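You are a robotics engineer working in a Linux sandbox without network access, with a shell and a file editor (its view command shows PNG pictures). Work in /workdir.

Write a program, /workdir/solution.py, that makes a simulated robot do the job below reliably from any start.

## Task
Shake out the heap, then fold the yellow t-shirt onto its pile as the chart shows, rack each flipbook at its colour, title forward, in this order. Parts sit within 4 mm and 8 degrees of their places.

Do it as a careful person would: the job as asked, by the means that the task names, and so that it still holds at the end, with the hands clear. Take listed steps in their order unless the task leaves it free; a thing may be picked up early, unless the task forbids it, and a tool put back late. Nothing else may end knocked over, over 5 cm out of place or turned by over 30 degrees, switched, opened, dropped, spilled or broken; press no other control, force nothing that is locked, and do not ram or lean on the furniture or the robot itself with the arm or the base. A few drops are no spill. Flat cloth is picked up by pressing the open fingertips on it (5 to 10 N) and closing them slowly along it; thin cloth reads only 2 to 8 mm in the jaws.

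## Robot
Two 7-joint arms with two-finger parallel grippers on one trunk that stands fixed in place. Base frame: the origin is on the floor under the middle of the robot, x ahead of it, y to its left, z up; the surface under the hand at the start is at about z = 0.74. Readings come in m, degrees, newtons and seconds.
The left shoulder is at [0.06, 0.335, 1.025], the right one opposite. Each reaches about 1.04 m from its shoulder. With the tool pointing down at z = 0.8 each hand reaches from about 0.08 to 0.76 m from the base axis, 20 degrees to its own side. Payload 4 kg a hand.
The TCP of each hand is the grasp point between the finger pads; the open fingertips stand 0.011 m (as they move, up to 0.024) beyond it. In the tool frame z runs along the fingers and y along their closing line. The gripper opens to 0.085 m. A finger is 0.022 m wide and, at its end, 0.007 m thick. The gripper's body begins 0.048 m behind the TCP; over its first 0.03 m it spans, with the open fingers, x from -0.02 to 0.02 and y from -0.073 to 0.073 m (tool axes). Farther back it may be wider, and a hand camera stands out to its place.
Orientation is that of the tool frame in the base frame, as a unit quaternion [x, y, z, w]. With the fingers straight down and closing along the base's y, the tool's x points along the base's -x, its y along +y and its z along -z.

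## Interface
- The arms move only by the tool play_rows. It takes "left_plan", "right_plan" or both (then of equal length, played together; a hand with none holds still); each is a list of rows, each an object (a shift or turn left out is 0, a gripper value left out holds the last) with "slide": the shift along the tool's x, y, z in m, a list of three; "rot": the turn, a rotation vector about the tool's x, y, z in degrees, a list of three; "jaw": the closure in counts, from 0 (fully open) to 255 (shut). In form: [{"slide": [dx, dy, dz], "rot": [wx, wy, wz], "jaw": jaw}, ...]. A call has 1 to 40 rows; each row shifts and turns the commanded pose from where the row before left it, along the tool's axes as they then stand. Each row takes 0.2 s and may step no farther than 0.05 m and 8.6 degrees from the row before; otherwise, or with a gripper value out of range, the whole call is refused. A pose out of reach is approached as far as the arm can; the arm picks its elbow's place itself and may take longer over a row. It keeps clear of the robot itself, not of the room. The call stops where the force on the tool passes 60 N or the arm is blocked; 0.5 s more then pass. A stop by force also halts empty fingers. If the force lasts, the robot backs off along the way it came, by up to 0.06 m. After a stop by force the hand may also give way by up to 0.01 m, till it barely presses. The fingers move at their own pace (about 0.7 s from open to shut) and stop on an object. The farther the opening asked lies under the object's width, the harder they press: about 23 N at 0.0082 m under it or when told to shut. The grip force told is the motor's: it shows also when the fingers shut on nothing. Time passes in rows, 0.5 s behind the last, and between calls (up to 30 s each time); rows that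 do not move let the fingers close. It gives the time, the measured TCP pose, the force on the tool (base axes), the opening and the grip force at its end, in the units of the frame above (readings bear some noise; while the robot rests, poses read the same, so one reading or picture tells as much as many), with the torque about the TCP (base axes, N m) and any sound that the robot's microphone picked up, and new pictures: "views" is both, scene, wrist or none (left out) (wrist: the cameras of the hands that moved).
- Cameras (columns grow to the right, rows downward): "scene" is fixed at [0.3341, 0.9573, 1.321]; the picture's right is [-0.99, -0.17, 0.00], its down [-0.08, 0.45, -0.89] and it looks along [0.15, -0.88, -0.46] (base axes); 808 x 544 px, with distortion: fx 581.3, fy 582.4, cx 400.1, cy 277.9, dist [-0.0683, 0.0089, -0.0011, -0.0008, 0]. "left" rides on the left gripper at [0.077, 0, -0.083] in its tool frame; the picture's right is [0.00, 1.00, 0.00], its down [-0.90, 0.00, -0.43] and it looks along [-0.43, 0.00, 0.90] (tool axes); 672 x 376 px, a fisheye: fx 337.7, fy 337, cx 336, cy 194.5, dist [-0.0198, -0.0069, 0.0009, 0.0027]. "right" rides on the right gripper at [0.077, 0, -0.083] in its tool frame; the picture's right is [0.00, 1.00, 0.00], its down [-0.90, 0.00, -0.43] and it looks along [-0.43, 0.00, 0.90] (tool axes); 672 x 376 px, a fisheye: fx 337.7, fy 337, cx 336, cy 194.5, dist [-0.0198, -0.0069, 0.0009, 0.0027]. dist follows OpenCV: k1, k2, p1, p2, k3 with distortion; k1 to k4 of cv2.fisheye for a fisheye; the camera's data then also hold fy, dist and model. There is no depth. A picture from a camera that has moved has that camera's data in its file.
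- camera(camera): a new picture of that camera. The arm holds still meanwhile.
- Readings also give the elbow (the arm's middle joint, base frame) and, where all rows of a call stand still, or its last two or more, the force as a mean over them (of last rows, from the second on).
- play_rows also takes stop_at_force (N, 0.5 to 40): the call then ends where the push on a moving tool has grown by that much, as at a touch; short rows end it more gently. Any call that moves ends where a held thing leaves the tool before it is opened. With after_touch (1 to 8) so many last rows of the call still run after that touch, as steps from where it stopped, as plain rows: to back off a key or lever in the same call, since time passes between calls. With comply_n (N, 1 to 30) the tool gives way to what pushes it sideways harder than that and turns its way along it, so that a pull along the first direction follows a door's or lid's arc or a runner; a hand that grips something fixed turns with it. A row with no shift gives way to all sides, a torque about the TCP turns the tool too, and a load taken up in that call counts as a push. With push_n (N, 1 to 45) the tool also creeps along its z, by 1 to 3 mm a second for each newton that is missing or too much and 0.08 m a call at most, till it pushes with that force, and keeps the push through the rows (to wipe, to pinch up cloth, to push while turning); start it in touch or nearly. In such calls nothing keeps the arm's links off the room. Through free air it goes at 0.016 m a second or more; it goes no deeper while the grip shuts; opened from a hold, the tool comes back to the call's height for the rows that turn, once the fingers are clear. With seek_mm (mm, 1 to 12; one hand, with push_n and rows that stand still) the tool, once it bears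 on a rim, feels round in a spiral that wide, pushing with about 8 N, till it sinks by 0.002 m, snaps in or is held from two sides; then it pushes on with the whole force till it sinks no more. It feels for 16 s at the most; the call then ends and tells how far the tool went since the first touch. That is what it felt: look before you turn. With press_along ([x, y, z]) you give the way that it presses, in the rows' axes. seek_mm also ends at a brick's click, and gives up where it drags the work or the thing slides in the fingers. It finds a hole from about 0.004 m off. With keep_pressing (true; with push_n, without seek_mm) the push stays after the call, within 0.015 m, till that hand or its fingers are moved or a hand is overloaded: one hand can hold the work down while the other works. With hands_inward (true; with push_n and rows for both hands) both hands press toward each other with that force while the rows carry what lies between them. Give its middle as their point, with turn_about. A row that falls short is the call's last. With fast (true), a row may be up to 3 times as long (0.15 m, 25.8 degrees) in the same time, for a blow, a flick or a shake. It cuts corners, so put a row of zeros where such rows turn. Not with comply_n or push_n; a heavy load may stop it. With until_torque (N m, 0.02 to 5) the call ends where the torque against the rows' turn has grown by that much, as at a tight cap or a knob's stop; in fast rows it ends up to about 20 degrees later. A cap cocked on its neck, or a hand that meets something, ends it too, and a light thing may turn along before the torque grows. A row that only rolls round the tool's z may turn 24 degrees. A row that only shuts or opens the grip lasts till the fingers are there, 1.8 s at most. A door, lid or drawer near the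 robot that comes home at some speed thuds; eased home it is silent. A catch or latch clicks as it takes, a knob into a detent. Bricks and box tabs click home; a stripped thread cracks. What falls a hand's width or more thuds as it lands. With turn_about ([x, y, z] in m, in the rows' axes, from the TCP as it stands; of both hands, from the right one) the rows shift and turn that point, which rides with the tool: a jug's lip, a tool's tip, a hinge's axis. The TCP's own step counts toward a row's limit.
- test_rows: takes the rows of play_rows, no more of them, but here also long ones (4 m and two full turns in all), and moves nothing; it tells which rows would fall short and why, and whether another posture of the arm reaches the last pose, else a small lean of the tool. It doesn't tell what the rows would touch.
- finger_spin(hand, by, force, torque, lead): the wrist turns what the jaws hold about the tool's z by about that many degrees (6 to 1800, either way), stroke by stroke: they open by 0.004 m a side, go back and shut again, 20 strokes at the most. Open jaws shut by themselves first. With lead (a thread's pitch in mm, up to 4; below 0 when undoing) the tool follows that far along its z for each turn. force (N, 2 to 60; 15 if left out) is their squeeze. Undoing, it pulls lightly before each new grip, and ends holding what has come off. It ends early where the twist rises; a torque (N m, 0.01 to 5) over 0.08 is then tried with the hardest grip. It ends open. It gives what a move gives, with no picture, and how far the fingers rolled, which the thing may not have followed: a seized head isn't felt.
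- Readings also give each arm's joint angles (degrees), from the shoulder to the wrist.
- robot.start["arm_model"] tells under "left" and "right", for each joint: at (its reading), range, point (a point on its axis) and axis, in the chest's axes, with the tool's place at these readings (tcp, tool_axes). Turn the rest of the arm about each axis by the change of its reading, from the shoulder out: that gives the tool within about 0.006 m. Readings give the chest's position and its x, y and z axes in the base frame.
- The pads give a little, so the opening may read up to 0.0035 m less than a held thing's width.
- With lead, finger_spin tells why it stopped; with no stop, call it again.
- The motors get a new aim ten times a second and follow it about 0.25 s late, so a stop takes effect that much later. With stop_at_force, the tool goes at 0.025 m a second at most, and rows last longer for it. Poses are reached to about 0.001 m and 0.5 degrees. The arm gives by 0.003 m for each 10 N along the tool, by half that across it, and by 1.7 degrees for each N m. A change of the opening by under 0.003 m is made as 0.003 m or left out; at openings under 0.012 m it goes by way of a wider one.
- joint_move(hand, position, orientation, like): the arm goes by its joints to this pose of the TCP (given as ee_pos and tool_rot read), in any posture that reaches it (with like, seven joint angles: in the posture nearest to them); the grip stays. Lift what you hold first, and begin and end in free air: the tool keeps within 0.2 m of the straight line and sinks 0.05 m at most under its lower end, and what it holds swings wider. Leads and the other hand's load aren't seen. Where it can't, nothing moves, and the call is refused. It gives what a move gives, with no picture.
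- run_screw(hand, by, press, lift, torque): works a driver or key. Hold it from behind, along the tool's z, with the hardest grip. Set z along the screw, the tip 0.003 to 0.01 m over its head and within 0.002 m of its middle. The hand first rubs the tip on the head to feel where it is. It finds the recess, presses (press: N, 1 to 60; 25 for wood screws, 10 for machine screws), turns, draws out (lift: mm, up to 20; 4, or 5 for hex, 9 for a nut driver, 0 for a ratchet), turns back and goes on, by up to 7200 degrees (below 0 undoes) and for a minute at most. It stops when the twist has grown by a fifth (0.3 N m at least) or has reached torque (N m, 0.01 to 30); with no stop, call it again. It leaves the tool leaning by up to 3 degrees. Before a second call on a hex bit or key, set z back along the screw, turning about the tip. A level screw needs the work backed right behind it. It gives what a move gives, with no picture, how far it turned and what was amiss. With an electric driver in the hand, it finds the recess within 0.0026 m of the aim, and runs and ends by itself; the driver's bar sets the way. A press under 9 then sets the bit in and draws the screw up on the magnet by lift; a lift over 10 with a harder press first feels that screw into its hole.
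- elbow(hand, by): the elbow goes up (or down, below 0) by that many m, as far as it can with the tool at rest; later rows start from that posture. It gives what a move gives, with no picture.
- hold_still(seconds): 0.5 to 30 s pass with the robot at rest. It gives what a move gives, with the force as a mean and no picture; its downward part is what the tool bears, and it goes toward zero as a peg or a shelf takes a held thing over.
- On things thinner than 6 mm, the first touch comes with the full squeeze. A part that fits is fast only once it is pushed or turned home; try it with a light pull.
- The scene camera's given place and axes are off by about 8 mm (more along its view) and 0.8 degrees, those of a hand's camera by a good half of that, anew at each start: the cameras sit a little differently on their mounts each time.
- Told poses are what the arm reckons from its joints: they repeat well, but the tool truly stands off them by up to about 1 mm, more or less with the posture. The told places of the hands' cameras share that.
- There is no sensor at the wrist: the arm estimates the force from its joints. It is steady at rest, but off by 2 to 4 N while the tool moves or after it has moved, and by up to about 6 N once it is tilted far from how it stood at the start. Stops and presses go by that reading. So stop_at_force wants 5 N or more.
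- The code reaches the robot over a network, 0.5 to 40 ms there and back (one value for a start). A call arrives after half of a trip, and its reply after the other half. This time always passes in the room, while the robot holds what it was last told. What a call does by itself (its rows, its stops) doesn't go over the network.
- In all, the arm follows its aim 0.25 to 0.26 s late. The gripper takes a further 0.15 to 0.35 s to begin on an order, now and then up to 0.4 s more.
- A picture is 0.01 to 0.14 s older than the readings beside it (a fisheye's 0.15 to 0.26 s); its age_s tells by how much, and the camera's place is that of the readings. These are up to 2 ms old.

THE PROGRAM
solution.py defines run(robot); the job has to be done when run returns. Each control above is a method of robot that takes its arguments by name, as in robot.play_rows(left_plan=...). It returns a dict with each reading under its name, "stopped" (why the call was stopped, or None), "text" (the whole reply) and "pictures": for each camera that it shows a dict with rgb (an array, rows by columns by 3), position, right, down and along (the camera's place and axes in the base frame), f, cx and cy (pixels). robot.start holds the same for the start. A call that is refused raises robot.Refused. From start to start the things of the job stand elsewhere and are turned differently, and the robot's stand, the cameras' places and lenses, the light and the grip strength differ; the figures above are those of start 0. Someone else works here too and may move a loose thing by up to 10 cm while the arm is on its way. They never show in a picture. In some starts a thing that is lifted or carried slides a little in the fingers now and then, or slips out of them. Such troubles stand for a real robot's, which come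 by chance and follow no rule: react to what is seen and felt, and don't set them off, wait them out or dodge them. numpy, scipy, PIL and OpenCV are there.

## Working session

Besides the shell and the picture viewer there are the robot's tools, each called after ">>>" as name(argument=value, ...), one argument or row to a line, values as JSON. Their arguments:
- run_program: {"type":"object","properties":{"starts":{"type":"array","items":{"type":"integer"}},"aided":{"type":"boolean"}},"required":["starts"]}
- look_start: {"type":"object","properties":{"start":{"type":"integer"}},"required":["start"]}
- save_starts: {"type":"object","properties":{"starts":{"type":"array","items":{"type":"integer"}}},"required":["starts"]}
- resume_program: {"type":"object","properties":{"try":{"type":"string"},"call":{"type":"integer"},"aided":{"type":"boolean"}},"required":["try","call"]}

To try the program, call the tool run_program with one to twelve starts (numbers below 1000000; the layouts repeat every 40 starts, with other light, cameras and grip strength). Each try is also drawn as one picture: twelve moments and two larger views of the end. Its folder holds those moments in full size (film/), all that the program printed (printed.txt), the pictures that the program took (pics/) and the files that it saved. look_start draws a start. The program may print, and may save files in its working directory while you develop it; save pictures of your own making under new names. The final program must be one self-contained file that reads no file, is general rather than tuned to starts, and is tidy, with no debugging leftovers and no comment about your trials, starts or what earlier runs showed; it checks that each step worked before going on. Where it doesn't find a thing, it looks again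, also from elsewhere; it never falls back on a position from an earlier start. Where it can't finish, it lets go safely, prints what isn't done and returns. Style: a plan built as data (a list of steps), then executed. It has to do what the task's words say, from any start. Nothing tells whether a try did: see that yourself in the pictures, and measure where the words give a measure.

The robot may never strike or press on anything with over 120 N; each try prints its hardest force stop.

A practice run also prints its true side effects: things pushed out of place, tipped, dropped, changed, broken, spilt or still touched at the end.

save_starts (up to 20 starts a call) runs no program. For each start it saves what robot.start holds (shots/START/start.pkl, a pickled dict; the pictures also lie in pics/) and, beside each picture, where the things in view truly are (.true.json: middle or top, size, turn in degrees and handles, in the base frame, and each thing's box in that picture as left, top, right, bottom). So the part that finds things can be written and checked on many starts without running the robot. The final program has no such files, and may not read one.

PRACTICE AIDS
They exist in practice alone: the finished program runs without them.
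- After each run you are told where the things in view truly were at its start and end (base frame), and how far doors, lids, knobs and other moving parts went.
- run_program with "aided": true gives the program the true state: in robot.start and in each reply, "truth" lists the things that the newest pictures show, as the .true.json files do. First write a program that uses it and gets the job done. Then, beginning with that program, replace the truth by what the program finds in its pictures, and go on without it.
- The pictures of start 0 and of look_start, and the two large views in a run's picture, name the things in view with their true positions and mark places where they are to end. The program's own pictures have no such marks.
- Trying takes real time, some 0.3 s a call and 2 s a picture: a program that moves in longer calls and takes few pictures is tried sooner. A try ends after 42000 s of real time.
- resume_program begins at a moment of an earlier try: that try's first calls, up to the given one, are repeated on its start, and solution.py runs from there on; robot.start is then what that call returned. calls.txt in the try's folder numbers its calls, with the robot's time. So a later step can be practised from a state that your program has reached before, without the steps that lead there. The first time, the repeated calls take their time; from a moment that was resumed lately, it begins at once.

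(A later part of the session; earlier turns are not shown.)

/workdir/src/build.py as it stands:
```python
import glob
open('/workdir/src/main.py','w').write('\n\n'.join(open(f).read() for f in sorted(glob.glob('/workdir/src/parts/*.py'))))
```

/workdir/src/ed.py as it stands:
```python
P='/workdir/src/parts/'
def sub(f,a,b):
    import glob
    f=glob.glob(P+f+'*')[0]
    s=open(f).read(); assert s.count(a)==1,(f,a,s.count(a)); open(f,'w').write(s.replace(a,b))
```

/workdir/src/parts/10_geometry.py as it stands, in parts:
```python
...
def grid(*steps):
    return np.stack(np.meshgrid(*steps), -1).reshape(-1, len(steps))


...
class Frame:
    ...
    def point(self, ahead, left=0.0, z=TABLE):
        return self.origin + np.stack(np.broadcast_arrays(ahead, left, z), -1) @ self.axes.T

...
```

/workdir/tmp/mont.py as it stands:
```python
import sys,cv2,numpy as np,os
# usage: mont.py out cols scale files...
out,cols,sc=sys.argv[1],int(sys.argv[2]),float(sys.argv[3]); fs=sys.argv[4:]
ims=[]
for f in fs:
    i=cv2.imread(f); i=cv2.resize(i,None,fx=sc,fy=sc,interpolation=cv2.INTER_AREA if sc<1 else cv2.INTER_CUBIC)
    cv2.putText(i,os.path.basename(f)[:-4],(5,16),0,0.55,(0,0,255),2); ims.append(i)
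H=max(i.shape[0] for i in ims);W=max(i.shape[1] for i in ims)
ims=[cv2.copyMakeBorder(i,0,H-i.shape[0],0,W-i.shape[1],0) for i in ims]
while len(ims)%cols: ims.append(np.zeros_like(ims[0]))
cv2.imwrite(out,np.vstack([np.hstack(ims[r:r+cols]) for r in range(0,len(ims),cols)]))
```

```bash
cd /workdir && for s in 103 170 172 174 200 206 207 209 173 171; do echo "== $s"; grep -E '^(held|short)' runs/034_start$s/log.txt | sed 's/[][]/ /g' | awk '$1=="held"{printf "sw%.0f L%.0f as%.1f of%.1f ", $2,1000*$3,1000*$4,1000*$5} $1=="short"{printf "(%s,%s:%.0f) | ", $2,$3,1000*$4}'; echo; done; grep -B16 -A12 'is stuck' runs/034_start206/log.txt | cut -c1-170
```

```text
== 103
sw-8 L92 as1.0 of0.0 (0,0:-0) | sw-8 L93 as0.8 of0.0 (0,0:13) | sw-9 L93 as0.8 of0.0 (0,1.7:-1) | sw-8 L99 as0.8 of-1.0 (0,0:0) | sw-8 L96 as1.0 of-0.5 (0,0:-1) | sw-8 L92 as0.8 of0.5 (0,0:-0) | sw-8 L93 as1.0 of-0.5 (0,0:-1) | 
== 170
sw-8 L92 as0.7 of-1.5 (0,0:0) | sw-8 L93 as1.0 of-0.5 (0,0:-1) | sw-8 L93 as0.3 of0.0 (0,0:-0) | sw-8 L93 as0.7 of-0.5 (0,0:-0) | sw-9 L92 as0.5 of1.0 (0,0:0) | sw-8 L91 as0.7 of0.0 (0,0:13) | sw-8 L91 as0.7 of0.0 (0,1.7:15) | sw-8 L92 as0.5 of0.0 (0,-1.7:13) | sw-8 L91 as0.7 of0.0 (2.5,0:16) | sw-8 L92 as0.7 of0.0 (-2.5,0:-0) | 
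== 172
sw-8 L92 as1.7 of-0.5 (0,0:14) | sw-8 L92 as1.2 of-0.5 (0,1.7:13) | sw-8 L92 as1.2 of-0.5 (0,-1.7:14) | sw-9 L93 as1.5 of-0.5 (2.5,0:15) | sw-9 L93 as1.3 of-1.0 (-2.5,0:-1) | sw-8 L92 as0.7 of-0.5 (0,0:-1) | sw-0 L94 as1.5 of-1.5 (0,0:-1) | sw-8 L94 as1.0 of0.0 (0,0:-1) | sw-2 L91 as1.8 of1.0 (0,0:1) | sw-9 L92 as1.2 of-0.5 (0,0:-1) | 
== 174
sw-8 L92 as1.0 of-1.0 (0,0:0) | sw-8 L92 as1.2 of0.0 (0,0:0) | sw-8 L93 as0.9 of-1.5 (0,0:-1) | sw-8 L93 as1.0 of0.5 (0,0:-1) | sw-8 L91 as1.5 of1.0 (0,0:1) | sw-8 L93 as1.0 of-1.0 (0,0:12) | (0,0:-1) | 
== 200
sw-8 L93 as0.2 of-0.5 (0,0:-0) | sw-8 L93 as0.2 of-0.5 (0,0:-1) | sw-8 L92 as0.7 of-0.5 (0,0:-0) | sw-8 L93 as-0.5 of1.0 (0,0:13) | sw-9 L94 as0.0 of1.0 (0,1.7:-1) | sw-8 L92 as0.7 of0.0 (0,0:-1) | sw-8 L93 as0.5 of-1.0 (0,0:-1) | 
== 206
sw-8 L92 as1.3 of-0.5 (0,0:-1) | sw-8 L94 as0.8 of-0.5 (0,0:-1) | sw-1 L93 as1.5 of-2.0 (0,0:-1) | sw-7 L94 as1.0 of-1.5 (0,0:-2) | sw-1 L92 as0.7 of0.0 (0,0:15) | sw-1 L92 as0.4 of0.0 (0,1.7:15) | sw-1 L93 as0.4 of-0.5 (0,-1.7:-1) | sw-8 L92 as0.8 of-1.5 (0,0:14) | sw-9 L91 as0.8 of-0.5 (0,1.7:14) | sw-9 L91 as0.8 of-0.5 (0,-1.7:1) | 
== 207
sw-8 L96 as-1.5 of-1.0 (0,0:12) | (0,0:-2) | sw-8 L94 as-1.3 of-1.0 (0,0:-1) | sw-6 L92 as-1.3 of-1.5 (0,0:12) | sw-8 L92 as-1.3 of-0.5 (0,1.7:13) | sw-8 L92 as-1.5 of-0.5 (0,-1.7:13) | sw-9 L91 as-1.3 of0.0 (2.5,0:15) | sw-10 L92 as-1.3 of0.0 (-2.5,0:-1) | sw-7 L92 as-2.0 of0.0 (0,0:-1) | sw-2 L98 as-1.0 of-1.5 (0,0:-1) | sw-8 L96 as-2.0 of-0.5 (0,0:-1) | 
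== 209
sw-8 L94 as1.0 of-1.5 (0,0:-2) | sw-8 L94 as0.5 of-0.5 (0,0:12) | (0,0:-2) | sw-4 L93 as0.8 of-2.0 (0,0:-2) | sw-8 L92 as0.5 of0.0 (0,0:-1) | sw5 L91 as1.2 of-1.0 (0,0:0) | sw-4 L94 as1.0 of-2.0 (0,0:4) | 
== 173
sw-8 L94 as0.3 of0.0 (0,0:-1) | sw-8 L98 as0.3 of0.0 (0,0:-1) | sw-8 L94 as0.5 of-1.0 (0,0:-2) | sw-8 L94 as0.5 of0.5 (0,0:-1) | sw-8 L120 as0.7 of0.5 (0,0:-2) | sw-8 L93 as0.0 of-1.0 (0,0:-1) | 
== 171
sw-8 L93 as-0.3 of-1.0 (0,0:-0) | sw-8 L93 as-0.5 of-0.5 (0,0:-1) | sw-6 L93 as-0.5 of-1.0 (0,0:-1) | sw-8 L92 as-0.8 of1.0 (0,0:0) | sw-1 L95 as-0.2 of-1.0 (0,0:0) | sw-8 L91 as-0.3 of-0.5 (0,0:0) | 
       l [0.3368 0.354  1.0021] F [1.2, -1.8, 1.1] op 0.0853 0.1 q [-6, -19, 2, 136, -5, 38, 12]
27 hold_still  settle<look_down<find_standing_book<rack_book<execute t 64.6 real 1  
28 camera left look<look_down<find_standing_book<rack_book<execute t 64.6 real 1  
29 joint_move  travel<take_book<carry_book<rack_book<execute t 66.2 real 1  
       l [0.3667 0.3116 0.9693] F [1.2, -0.6, 0.9] op 0.0853 0.1 q [3, 0, -1, 123, 1, 50, -5]
30 play_rows  follow<take_book<carry_book<rack_book<execute t 67.3 real 1  
       l [0.3664 0.3116 0.8818] F [-1.7, -0.7, 3.8] op 0.0694 0.1 q [3, 10, -1, 133, 1, 29, -4]
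31 play_rows  follow<move<take_book<carry_book<rack_book t 69.4 real 2  
       l [0.3662 0.3112 0.8419] F [0.7, -1.6, 2.6] op 0.0694 0.1 q [3, 17, 0, 136, 1, 19, -5]
32 play_rows  jaws<take_book<carry_book<rack_book<execute t 71.2 real 3  
       l [0.3665 0.3113 0.8421] F [0.4, -1.0, 1.7] op 0.0561 40.6 q [3, 17, 0, 136, 1, 19, -5]
33 play_rows  follow<move<take_book<carry_book<rack_book t 71.9 real 1  
       l [0.3663 0.3119 0.8662] F [1.1, -0.3, -3.2] op 0.0561 40.7 q [3, 13, 0, 134, 1, 25, -5]
load [ 2.8  0.4 -7. ]
34 play_rows  follow<move<take_book<carry_book<rack_book t 73.5 real 2  
       l [0.3668 0.312  0.842 ] F [-1.1, -0.8, 6.2] op 0.0561 40.5 q [3, 17, 0, 136, 1, 19, -5]
Trouble at 'rack the book of pocket 1': the book is stuck
35 play_rows  follow<move<lay_down<let_go<execute t 74.4 real 2 stopped in row 1 (left hand): the force on the tool changed by as much as was asked; the commanded pose no
       l [0.3666 0.3122 0.8419] F [-0.2, -2.3, 3.6] op 0.0561 39.9 q [3, 17, 0, 136, 1, 19, -5]
36 play_rows  jaws<let_go<execute<run t 75.5 real 2  
       l [0.3666 0.3122 0.8419] F [0.1, -2.7, 2.0] op 0.0694 0.1 q [3, 17, 0, 136, 1, 19, -5]
37 play_rows  follow<move<let_go<execute<run t 76.8 real 2  
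       l [0.3661 0.3114 0.9634] F [0.9, -0.2, -0.5] op 0.0694 0.1 q [3, 0, -1, 124, 0, 48, -4]
38 play_rows  jaws<let_go<execute<run t 77.9 real 1  
       l [0.3662 0.3117 0.9633] F [1.5, -0.7, 0.0] op 0.0853 0.1 q [3, 0, -1, 124, 0, 48, -4]
39 play_rows  jaws<let_go<execute<run t 78.6 real 1  
       r [ 0.4884 -0.367   1.0641] F [-0.3, -1.3, -1.2] op 0.0853 0.1 q [-6, 6, 0, 98, -2, 60, 7]
STEP rack the book of pocket 1 39
40 joint_move  travel<look_down<look_at_rack<rack_book<execute t 80.0 real 1  
```

```bash
cd /workdir && cd src && python3 - <<'E'
from ed import sub
sub('70','for ahead, left in ((0, 0), (0, 1.7), (0, -1.7), (2.5, 0), (-2.5, 0), (0, 3.5), (0, -3.5)):','for ahead, left in sorted(grid((0, -0.002, 0.002), (0, 0.002, -0.002)), key=np.linalg.norm):')
sub('70','pocket.point(ahead / 1000, left / 1000, floor)','pocket.point(ahead, left, floor)')
sub('00','0.0062, 0.0208, 0.016','0.0062, 0.0205, 0.016')
E
python3 build.py && cd .. && cat tmp/t33.py && cat tmp/t34.py && python3 tmp/t33.py 033 200,201,203,205,206,207,209,213,222,223,226,227 6 && python3 tmp/t34.py 033: 2>&1 | tail -16
```

```text
"""final stacks in the pile's frame, with the packet before: run starts"""
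import sys; sys.path.insert(0,'/workdir/src')
from hook import *
import glob
run=sys.argv[1]; starts=sys.argv[2].split(','); rows=[[],[]]
def enh(im):
    g=im.mean(2); im=im+1.5*(g-cv2.GaussianBlur(g,(0,0),4))[...,None]
    return np.clip(im*min(1,215/np.percentile(im[...,0],70)),0,255).astype(np.uint8)[::-1,::-1].copy()
for s in starts:
    d=f'runs/{run}_start{s}'; job=pickle.load(open(sorted(glob.glob(d+'/job*.pkl'))[-1],'rb'))
    fs=sorted(glob.glob(d+'/v*.pkl'))
    views,patch=reshape(fs[-2]); sh=yellow_shapes(views,patch)[0]
    im=enh(views[0].sample(Patch(Frame(sh.centre,job['shirt'].heading+180),0.135,0.115,patch.z,0.00095).points)[0]); cv2.putText(im,s,(3,14),0,0.5,(255,0,0),1); rows[0].append(im)
    views,patch=reshape(fs[-1])
    im=enh(views[0].sample(Patch(job['pile'],0.135,0.115,patch.z,0.00095).points)[0])
    h,w=im.shape[:2]; a,b=0.1095/0.00095,0.091/0.00095
    cv2.rectangle(im,(int(w/2-b),int(h/2-a)),(int(w/2+b),int(h/2+a)),(0,0,255),1); rows[1].append(im)
n=int(sys.argv[3]) if len(sys.argv)>3 else len(starts); ims=[]
blank=np.zeros_like(rows[0][0])
for i in range(0,len(starts),n):
    for r in rows: ims+=(r[i:i+n]+[blank]*n)[:n]
show('tmp/m.png',ims,n,flip=False)
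"""final measures in the pile's frame: run:starts"""
import sys; sys.path.insert(0,'/workdir/src')
from hook import *
import glob,re
R=[];E=[];P=[];Q=[]
for a in sys.argv[1:]:
  run,ss=a.split(':')
  for s in (ss.split(',') if ss else [d.split('start')[1] for d in sorted(glob.glob(f'runs/{run}_start*'))]):
    d=f'runs/{run}_start{s}'; L=open(d+'/log.txt').read(); job=pickle.load(open(sorted(glob.glob(d+'/job*.pkl'))[-1],'rb'))
    if '\nstacked' not in L: continue
    pile=job['pile']; T=[eval(m) for m in re.findall(r"TRUTH (\{.*\})",L)]
    line=''
    if T:
        t=T[-1]; c=pile.local(np.array(t['corners']))
        c=np.array([c[(c@w).argmax()] for w in ((1,1),(1,-1),(-1,1),(-1,-1))]); r=np.r_[c.ravel(),pile.local(t['neck']),t['top_z']-PILE_TOP]*1000; R.append(r)
        line='FL %4.0f %4.0f FR %4.0f %4.0f NL %4.0f %4.0f NR %4.0f %4.0f neck %4.0f %4.0f top %2.0f'%tuple(r)
    fs=sorted(glob.glob(d+'/v*.pkl')); views,patch=reshape(fs[-1]); sh=yellow_shapes(views,Patch(pile,0.17,0.16,PILE_TOP+0.016,0.001))[0]
    e=[sh.side_edge(pile,at,side)*1000 for side in (1,-1) for at in (0.085,0.045,0,-0.045,-0.09)]+[sh.end_edge(pile,l,-1)*1000 for l in (0.055,0,-0.055)]; E.append(e)
    views,patch=reshape(fs[-2]); pk=yellow_shapes(views,patch)[0]; f=job['shirt']
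    p=[pk.side_edge(f,at,side)*1000 for side in (1,-1) for at in (0.025,0.065,0.11,0.155,0.195)]+[pk.end_edge(f,l,1)*1000 for l in (0.055,0,-0.055)]; P.append(p)
    print(run,s,line,'|',' '.join('%3.0f'%x for x in e),'| pk',' '.join('%3.0f'%x for x in p))
for A in (R,E,P):
    if A: print(np.round(np.mean(A,0)).astype(int),np.round(np.std(A,0)).astype(int))
033 200 FL   87  100 FR   97  -76 NL -100   84 NR -107  -85 neck   93    1 top 34 |  95  95  94  87  85  83  82  82  83  85 -109 -115 -115 | pk  76  80  82  83  84  78  83  88  87  90 208 206 205
033 201 FL   91   94 FR  105  -72 NL -112   74 NR -100  -81 neck  101   17 top 33 |  93  93  89  85  84  82  82  83  82  86 -114 -115 -112 | pk  81  83  91  93  92  75  77  79  77  80 202 203 203
033 203 FL  101   80 FR  104  -70 NL -109   83 NR -103  -85 neck  103    9 top 40 |  86  92  96  86  86  82  84  84  84  88 -115 -118 -112 | pk  95  97  91  93  86  79  85  87  90  90 205 205 201
033 205 FL   93   88 FR   90  -93 NL -100   79 NR -103  -81 neck  101  -18 top 38 |  87  92  94  83  83  91  94  91  83  86 -106 -109 -108 | pk  88  91  92  91  93  78  81  82  81  80 205 206 205
033 206 FL   74   92 FR   94  -82 NL  -99   91 NR -108  -84 neck  100    6 top 42 |  95 101  97  95  94  89  95  92  85  88 -106 -114 -112 | pk  82  91  92  87  91  90  95  96  97  97 205 204 200
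033 207 FL  100   83 FR  107  -76 NL -106   78 NR  -98  -79 neck  103   12 top 34 |  84  87  86  84  84  82  83  83  82  84 -110 -112 -108 | pk  77  78  78  80  81  75  80  82  86  89 206 206 204
033 209 FL   99   77 FR   96  -93 NL -100   81 NR -101  -78 neck   96   -9 top 36 |  83  89  88  87  85  92  92  94  91  85 -103 -104 -103 | pk  86  87  87  83  81  84  90  91  89  89 203 203 202
033 213 FL   99   70 FR   96  -91 NL -101   77 NR  -99  -82 neck   92  -17 top 42 |  82 109 106  93  79  88  87  87  83  81 -112 -111 -106 | pk  81  81  84  87  89  75  77  78  78  75 207 208 207
033 222 FL   84   85 FR   84  -93 NL -106   82 NR -107  -84 neck   96   -3 top 36 |  88  90  89  87  86  91  90  88  83  84 -114 -118 -115 | pk  80  96  90  91  90  86  96  95  85  88 211 210 207
033 223 FL   73  108 FR   84  -93 NL -109   88 NR -104  -94 neck   91  -17 top 32 |  90 108 103  99  93  94  96  96  90  89 -116 -118 -115 | pk  81  86  88  92  93  85  89  88  90  93 211 208 205
033 226 FL   95   77 FR   93 -109 NL -107   68 NR -102  -84 neck  102  -23 top 37 |  82  83  82  83  82 104 105  99  91  84 -111 -113 -111 | pk  82  87  87  91  93  79  82  83  80  74 206 206 205
033 227 FL   96   98 FR  109  -77 NL -100   80 NR  -93  -83 neck  112   10 top 35 |  94 102 100  92  87  82  82  82  81  81 -109 -108 -105 | pk  83  82  81  81  82  80  84  89  90  92 209 209 208
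[  91   88   97  -85 -104   80 -102  -83   99   -3   37] [ 9 11  8 11  4  6  4  4  6 13  3]
[  88   95   94   88   86   88   89   88   85   85 -110 -113 -110] [5 8 7 5 4 6 7 6 4 2 4 4 4]
[ 83  87  87  88  88  80  85  87  86  86 207 206 204] [5 6 4 5 5 5 6 6 6 7 3 2 2]
```

View /workdir/tmp/m.png

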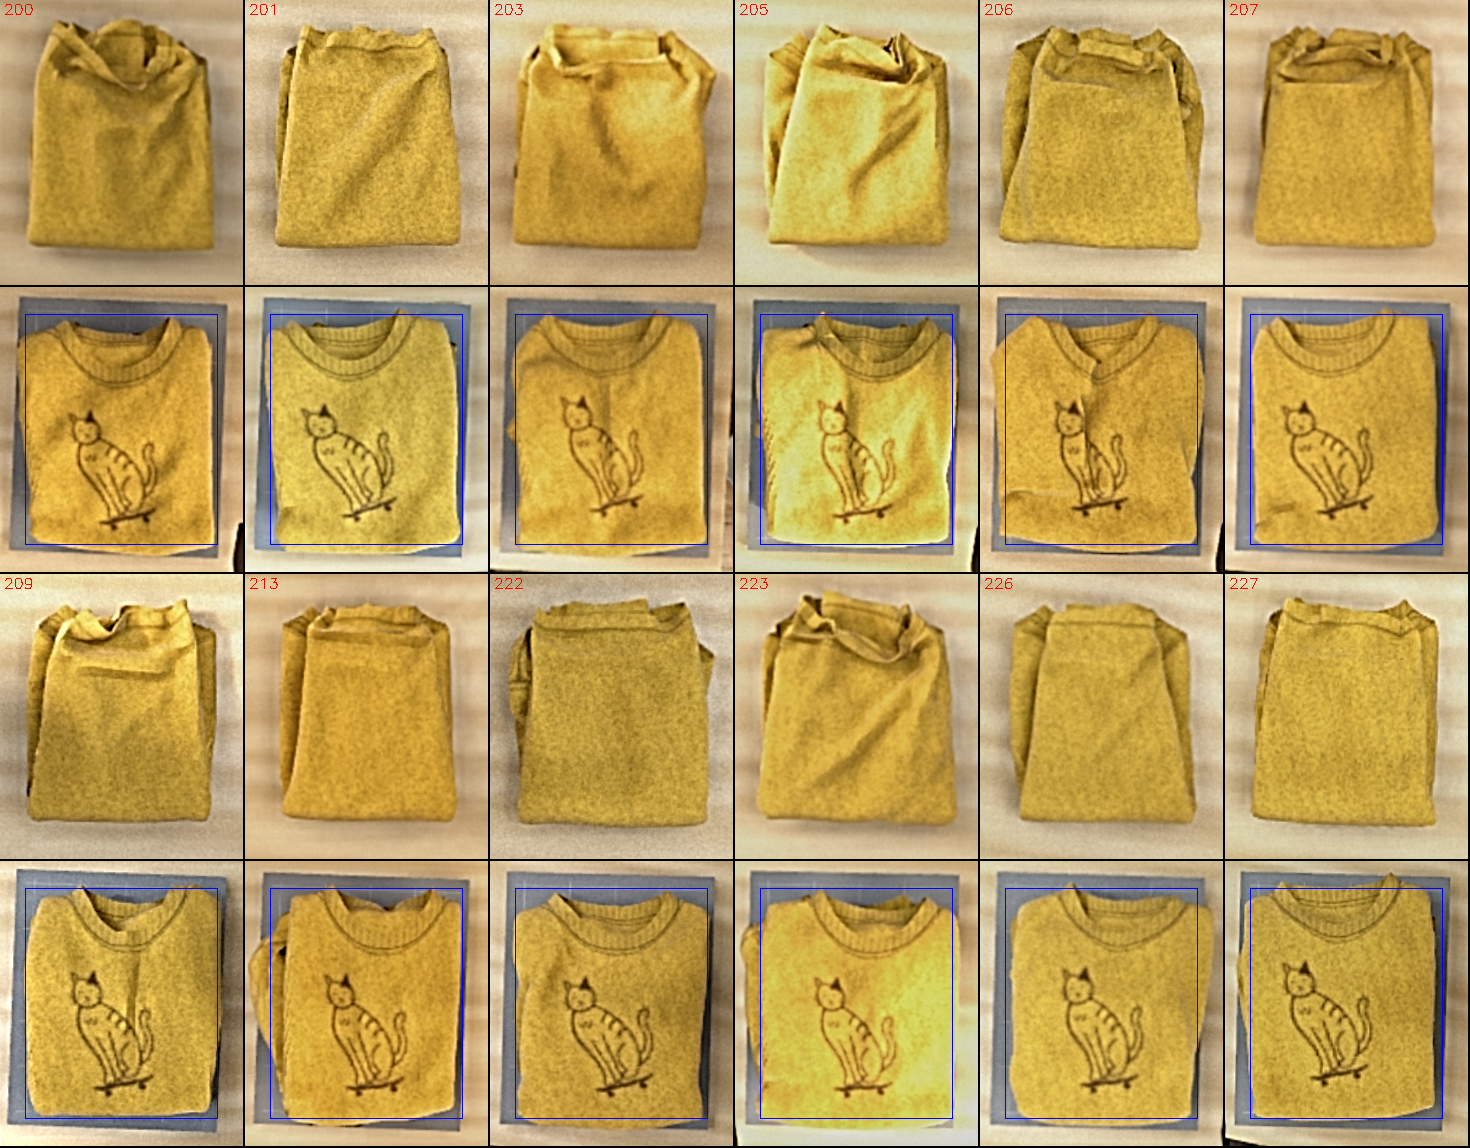

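```bash
cd /workdir && grep -E '^(STEP|Trouble|hem miss|lay |packet|flat|print|stacked)' runs/033_start226/log.txt | cut -c1-150 | head -50; for d in runs/033_start* runs/030_start*; do echo -n "${d#runs/}: lays $(grep -c '^lay ' $d/log.txt) looks $(grep -c '^hem miss' $d/log.txt) t=$(grep -A1 'STEP rack the book of pocket 1' $d/log.txt | grep -o ' t [0-9]*' | head -1); "; done; python3 tmp/mont.py tmp/m.png 7 0.55 $(ls runs/033_start226/o*.png | head -28); cat src/parts/50_findshirt.py
```

```text
STEP find the rack 0
STEP find the pile 22
STEP shake the shirt out and spread it face down 47
hem miss 0.03520116697399757 26.10053299332525
lay 0 0.206 miss 0.0098 [0.001 0.003] [0.408 0.102] [ 0.2396 -0.0084]
hem miss 0.006873777047626268 -9.899467006674751
flat? 0.2879100740275074 [-0.021  0.011] [0.16 0.16] [0.161 0.161 0.    0.   ] [ 0.4836 -0.0097  0.    ] -8.299995260892706
hem miss 0.0018101870402336617 0.10053299332524983
flat? 0.43329507832037495 [0.029 0.029] [0.205 0.189] [0.153 0.153 0.154 0.154] [ 0.3907 -0.0124  0.    ] -0.17016177892788165
print share [np.float64(0.0), np.float64(0.0)]
STEP fold the left side in 112
STEP fold the right side in 129
STEP fold the hem up 146
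STEP turn the shirt over onto its pile 159
packet [ 0.524  -0.0367  0.    ] -3.1658757940932993 0.23150913178316773 0.2161209440171568 0.7969784991820079
Trouble at 'turn the shirt over onto its pile': the folded shirt is not of the chart's size
STEP shake the shirt out and spread it face down 168
hem miss 0.03226673311740473 26.10053299332525
lay 0 0.202 miss 0.0418 [0.004 0.   ] [0.316 0.118] [0.1817 0.005 ]
lay 1 0.182 miss 0.0495 [0.008 0.007] [ 0.362 -0.146] [0.1914 0.0067]
hem miss 0.03865076094546192 28.10053299332525
lay 0 0.217 miss 0.0329 [0.042 0.069] [0.35  0.074] [0.2043 0.0133]
lay 1 0.181 miss 0.0062 [0.004 0.008] [0.362 0.006] [0.2149 0.011 ]
hem miss 0.005073518762788295 0.10053299332524983
flat? 0.29736685135945823 [-0.008  0.007] [0.154 0.151] [0.161 0.154 0.    0.   ] [0.4456 0.007  0.    ] -3.4746777158159867
hem miss 0.004809140448054652 -3.89946700667475
flat? 0.43021493302031955 [0.036 0.02 ] [0.172 0.208] [0.157 0.16  0.158 0.153] [0.4015 0.0277 0.    ] -3.474400482509595
print share [np.float64(0.0), np.float64(0.0)]
hem miss 0.004866761389989898 4.10053299332525
flat? 0.43349347248687553 [0.032 0.02 ] [0.2   0.204] [0.159 0.159 0.157 0.159] [ 0.4011 -0.0354  0.    ] 6.121152088952849
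print share [np.float64(0.0), np.float64(0.0)]
STEP fold the left side in 324
STEP fold the right side in 341
STEP fold the hem up 358
STEP turn the shirt over onto its pile 375
packet [ 0.5141 -0.0219  0.    ] 8.817842507776835 0.21132863168983546 0.17215129714594885 0.9142260761926964
STEP pat the middle flat 394
STEP pat the sides flat 398
STEP pat the whole flat 401
STEP check that the shirt lies square on its pile 404
stacked [-0.114 -0.106] [0.111 0.086]
STEP rack the book of pocket 1 407
STEP rack the book of pocket 2 425
STEP rack the book of pocket 3 443
STEP rack the book of pocket 4 461
STEP rack the book of pocket 5 479
STEP rack the book of pocket 6 498
STEP check the rack 516
STEP take the hands clear 519
033_start200: lays 1 looks 3 t= t 362; 033_start201: lays 1 looks 3 t= t 353; 033_start203: lays 1 looks 3 t= t 367; 033_start205: lays 1 looks 3 t= t 359; 033_start206: lays 1 looks 3 t= t 355; 033_start207: lays 1 looks 3 t= t 365; 033_start209: lays 1 looks 3 t= t 370; 033_start213: lays 1 looks 3 t= t 355; 033_start222: lays 2 looks 3 t= t 385; 033_start223: lays 1 looks 3 t= t 361; 033_start226: lays 5 looks 8 t= t 708; 033_start227: lays 1 looks 3 t= t 365; 030_start122: lays 1 looks 3 t= t 379; 030_start128: lays 2 looks 3 t= t 396; 030_start135: lays 1 looks 3 t= t 365; 030_start136: lays 1 looks 3 t= t 350; 030_start137: lays 1 looks 3 t= t 365; 030_start139: lays 1 looks 3 t= t 344; 030_start140: lays 1 looks 3 t= t 337; 030_start150: lays 1 looks 3 t= t 375; 030_start151: lays 1 looks 3 t= t 350; 030_start154: lays 3 looks 3 t= t 422; 030_start155: lays 1 looks 3 t= t 367; 030_start157: lays 1 looks 3 t= t 387; # ---------------------------------------------------------------- finding the shirt and the pile

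class Shape:
    """The outline of a piece of yellow cloth, seen from above."""

    def __init__(self, patch, mask, views=()):
        self.patch, self.mask, self.views = patch, mask, views
        contours = cv2.findContours(mask.astype(np.uint8), cv2.RETR_EXTERNAL, cv2.CHAIN_APPROX_NONE)[0]
        columns, rows = max(contours, key=len)[:, 0].T
        self.outline = patch.point(rows, columns)
        self.inside = patch.points[mask]
        self.centre = self.inside.mean(0)
        self.area = mask.sum() * patch.pitch ** 2

    def side_edge(self, frame, ahead, side, band=0.01):
        """How far the cloth reaches to one side of the frame's axis, that far along it."""
        local = frame.local(self.outline)
        across = side * local[np.abs(local[:, 0] - ahead) < band, 1]
        return across.max() if len(across) else 0.0

    def end_edge(self, frame, left, end, band=0.01):
        """How far along the frame's axis the cloth's far (+1) or near (-1) end lies."""
        local = frame.local(self.outline)
        along = end * local[np.abs(local[:, 1] - left) < band, 0]
        return end * along.max() if len(along) else 0.0

    def straightened(self, frame, stations):
        """The frame moved onto the line midway between the cloth's sides at these stations."""
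        middles = [(self.side_edge(frame, at, 1, 0.004) - self.side_edge(frame, at, -1, 0.004)) / 2 for at in stations]
        slope, offset = np.polyfit(stations, middles, 1)
        return frame.moved(0.0, offset, np.degrees(np.arctan(slope)))

    def long_axis(self, way):
        """The frame in the middle of the convex hull, along its length and roughly this way."""
        hull = cv2.convexHull(cv2.findNonZero(self.mask.astype(np.uint8)))
        inside = self.patch.points[cv2.fillConvexPoly(np.zeros(self.mask.shape, np.uint8), hull, 1) > 0]
        axis = np.linalg.eigh(np.cov(inside[:, :2].T))[1][:, 1]
        return Frame(inside.mean(0), heading_of(axis * np.sign(axis @ way)))

    def farthest(self, point, near=None):
        """The outline's farthest spot from a point; with `near`, of its part about that place."""
        part = self.outline if near is None else self.outline[np.linalg.norm(self.outline - near, axis=1) < 0.1]
        return part[np.linalg.norm((part - point)[:, :2], axis=1).argmax()]

    def nearest(self, point):
        return self.inside[np.linalg.norm((self.inside - point)[:, :2], axis=1).argmin()]

    def inset(self, tip, by):
        """A point that far into the cloth from a tip of its outline."""
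        near = self.inside[np.linalg.norm((self.inside - tip)[:, :2], axis=1) < 0.05]
        return at_height(tip + by * unit(at_height(near.mean(0) - tip, 0.0)), TABLE)


def yellow_shapes(views, patch):
    """The pieces of cloth that the views agree on, largest first."""
    shown, denied = np.zeros((2, *patch.points.shape[:2]), bool)
    for view in views:
        colours, seen = view.sample(patch.points)
        tint, light = tint_of(cv2.GaussianBlur(colours, (0, 0), 0.7)), colours.sum(-1)
        seen &= light > 70
        plain = seen & (tint < 0.7)
        if plain.any():
            wood = np.median(tint[plain & (light >= np.percentile(light[plain], 60))])
            glare = np.clip((colours[..., 1] - 215) / 40, 0, 1)
            yellow = tint > np.maximum(wood + 0.38 - 0.25 * glare, 0.43)
            shown |= seen & yellow
            denied |= seen & ~yellow
    labels, count = ndimage.label(ndimage.binary_opening(shown & ~denied, np.ones((3, 3))))
    masks = [ndimage.binary_fill_holes(labels == label) for label in range(1, count + 1)
             if np.sum(labels == label) * patch.pitch ** 2 > 0.011]
    return sorted((Shape(patch, mask, views) for mask in masks), key=lambda shape: -shape.area)


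def on_grey(shape):
    """The share of a shape's surroundings that is grey board."""
    ring = ndimage.binary_dilation(shape.mask, iterations=7) & ~ndimage.binary_dilation(shape.mask, iterations=2)
    colours, seen = shape.views[0].sample(shape.patch.points)
    grey = (tint_of(colours) < 0.15) & (colours.sum(-1) < 560)
    return np.sum(grey & ring & seen) / max(1, np.sum(ring & seen))


def box_of(shape, heading):
    """The frame, length and width of the smallest rectangle round a shape, turned near `heading`."""
    boxes = []
    for by in np.arange(-30, 30.1, 0.5):
        frame = Frame(shape.centre, heading + by)
        local = frame.local(shape.outline)
        low, high = local.min(0), local.max(0)
        boxes.append((frame.moved(*(low + high) / 2), *(high - low)))
    return min(boxes, key=lambda box: box[1] * box[2])


def fit_hem(shape, headings, depth):
    """How badly a flat, free hem end fits at best, and the frame in its middle that points out of the shirt."""
    fits = []
    for heading in headings:
        frame = Frame(shape.centre, heading)
        ahead, left = frame.local(shape.outline).T
        front = np.median(ahead[ahead > ahead.max() - 0.025])
        end = ahead > front - depth
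        middle, half = (left[end].max() + left[end].min()) / 2, np.ptp(left[end]) / 2
        miss = np.minimum(np.abs(ahead[end] - front), np.abs(np.abs(left[end] - middle) - BODY_HALF))
        fits.append((np.sqrt(np.mean(miss ** 2)) + 0.3 * abs(half - BODY_HALF), frame.moved(front, middle)))
    return min(fits, key=lambda fit: fit[0])


def through_collar(shape, frame):
    """The shirt's frame, turned about its hem to start midway between the collar's tips where both show."""
    local = frame.local(shape.outline)
    parts = [local[np.abs(side * local[:, 1] - COLLAR_HALF) < 0.032] for side in (1, -1)]
    if not all(len(part) for part in parts):
        return frame
    left, right = (part[part[:, 0] < part[:, 0].min() + 0.003].mean(0) for part in parts)
    middle = frame.point(*(left + right) / 2)
    plausible = np.linalg.norm(left - right - (0.0, 2 * COLLAR_HALF)) < 0.018 and abs(left[0]) < 0.04
    return Frame(middle, heading_of(frame.point(SHIRT_LONG) - middle)) if plausible else frame


def shows_print(shape, frame):
    """Whether the drawing on the shirt's front shows, given the frame at its collar."""
    patch = Patch(frame.moved(0.165), 0.06, 0.055, shape.patch.z, 0.001)
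    shares = []
    for view in shape.views:
        colours, seen = view.sample(patch.points)
        light = cv2.GaussianBlur(colours[..., :2].sum(-1), (0, 0), 0.8)
        lines = light < 0.86 * cv2.morphologyEx(light, cv2.MORPH_CLOSE, np.ones((7, 7), np.uint8))
        shares.append(np.sum(lines & seen) / max(1, seen.sum()))
    print("print share", shares)
    return max(shares) > 0.006


def flat_frame(shape, hem):
    """The frame from the collar toward the hem, if the whole body lies flat and both sleeves are out."""
    frame = shape.straightened(hem.moved(-SHIRT_LONG), np.linspace(0.25, 0.39, 8))
    collar = np.mean([shape.end_edge(frame, side * 0.05, -1, 0.02) for side in (1, -1)])
    frame = frame.moved(collar)
    length = shape.end_edge(frame, 0.0, 1, 0.1)
    shoulders = [shape.end_edge(frame, side * 0.11, -1) for side in (1, -1)]
    sleeves = [shape.side_edge(frame, 0.13, side, 0.04) for side in (1, -1)]
    waist = [shape.side_edge(frame, at, side) for at in (0.25, 0.32) for side in (1, -1)]
    print("flat?", length, np.round(shoulders, 3), np.round(sleeves, 3), np.round(waist, 3), frame.origin, frame.heading)
    whole = abs(length - SHIRT_LONG) < 0.022 and max(shoulders) < 0.06 and min(sleeves) > BODY_HALF + 0.01
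    return frame if whole and np.ptp(waist) < 0.025 else None
```

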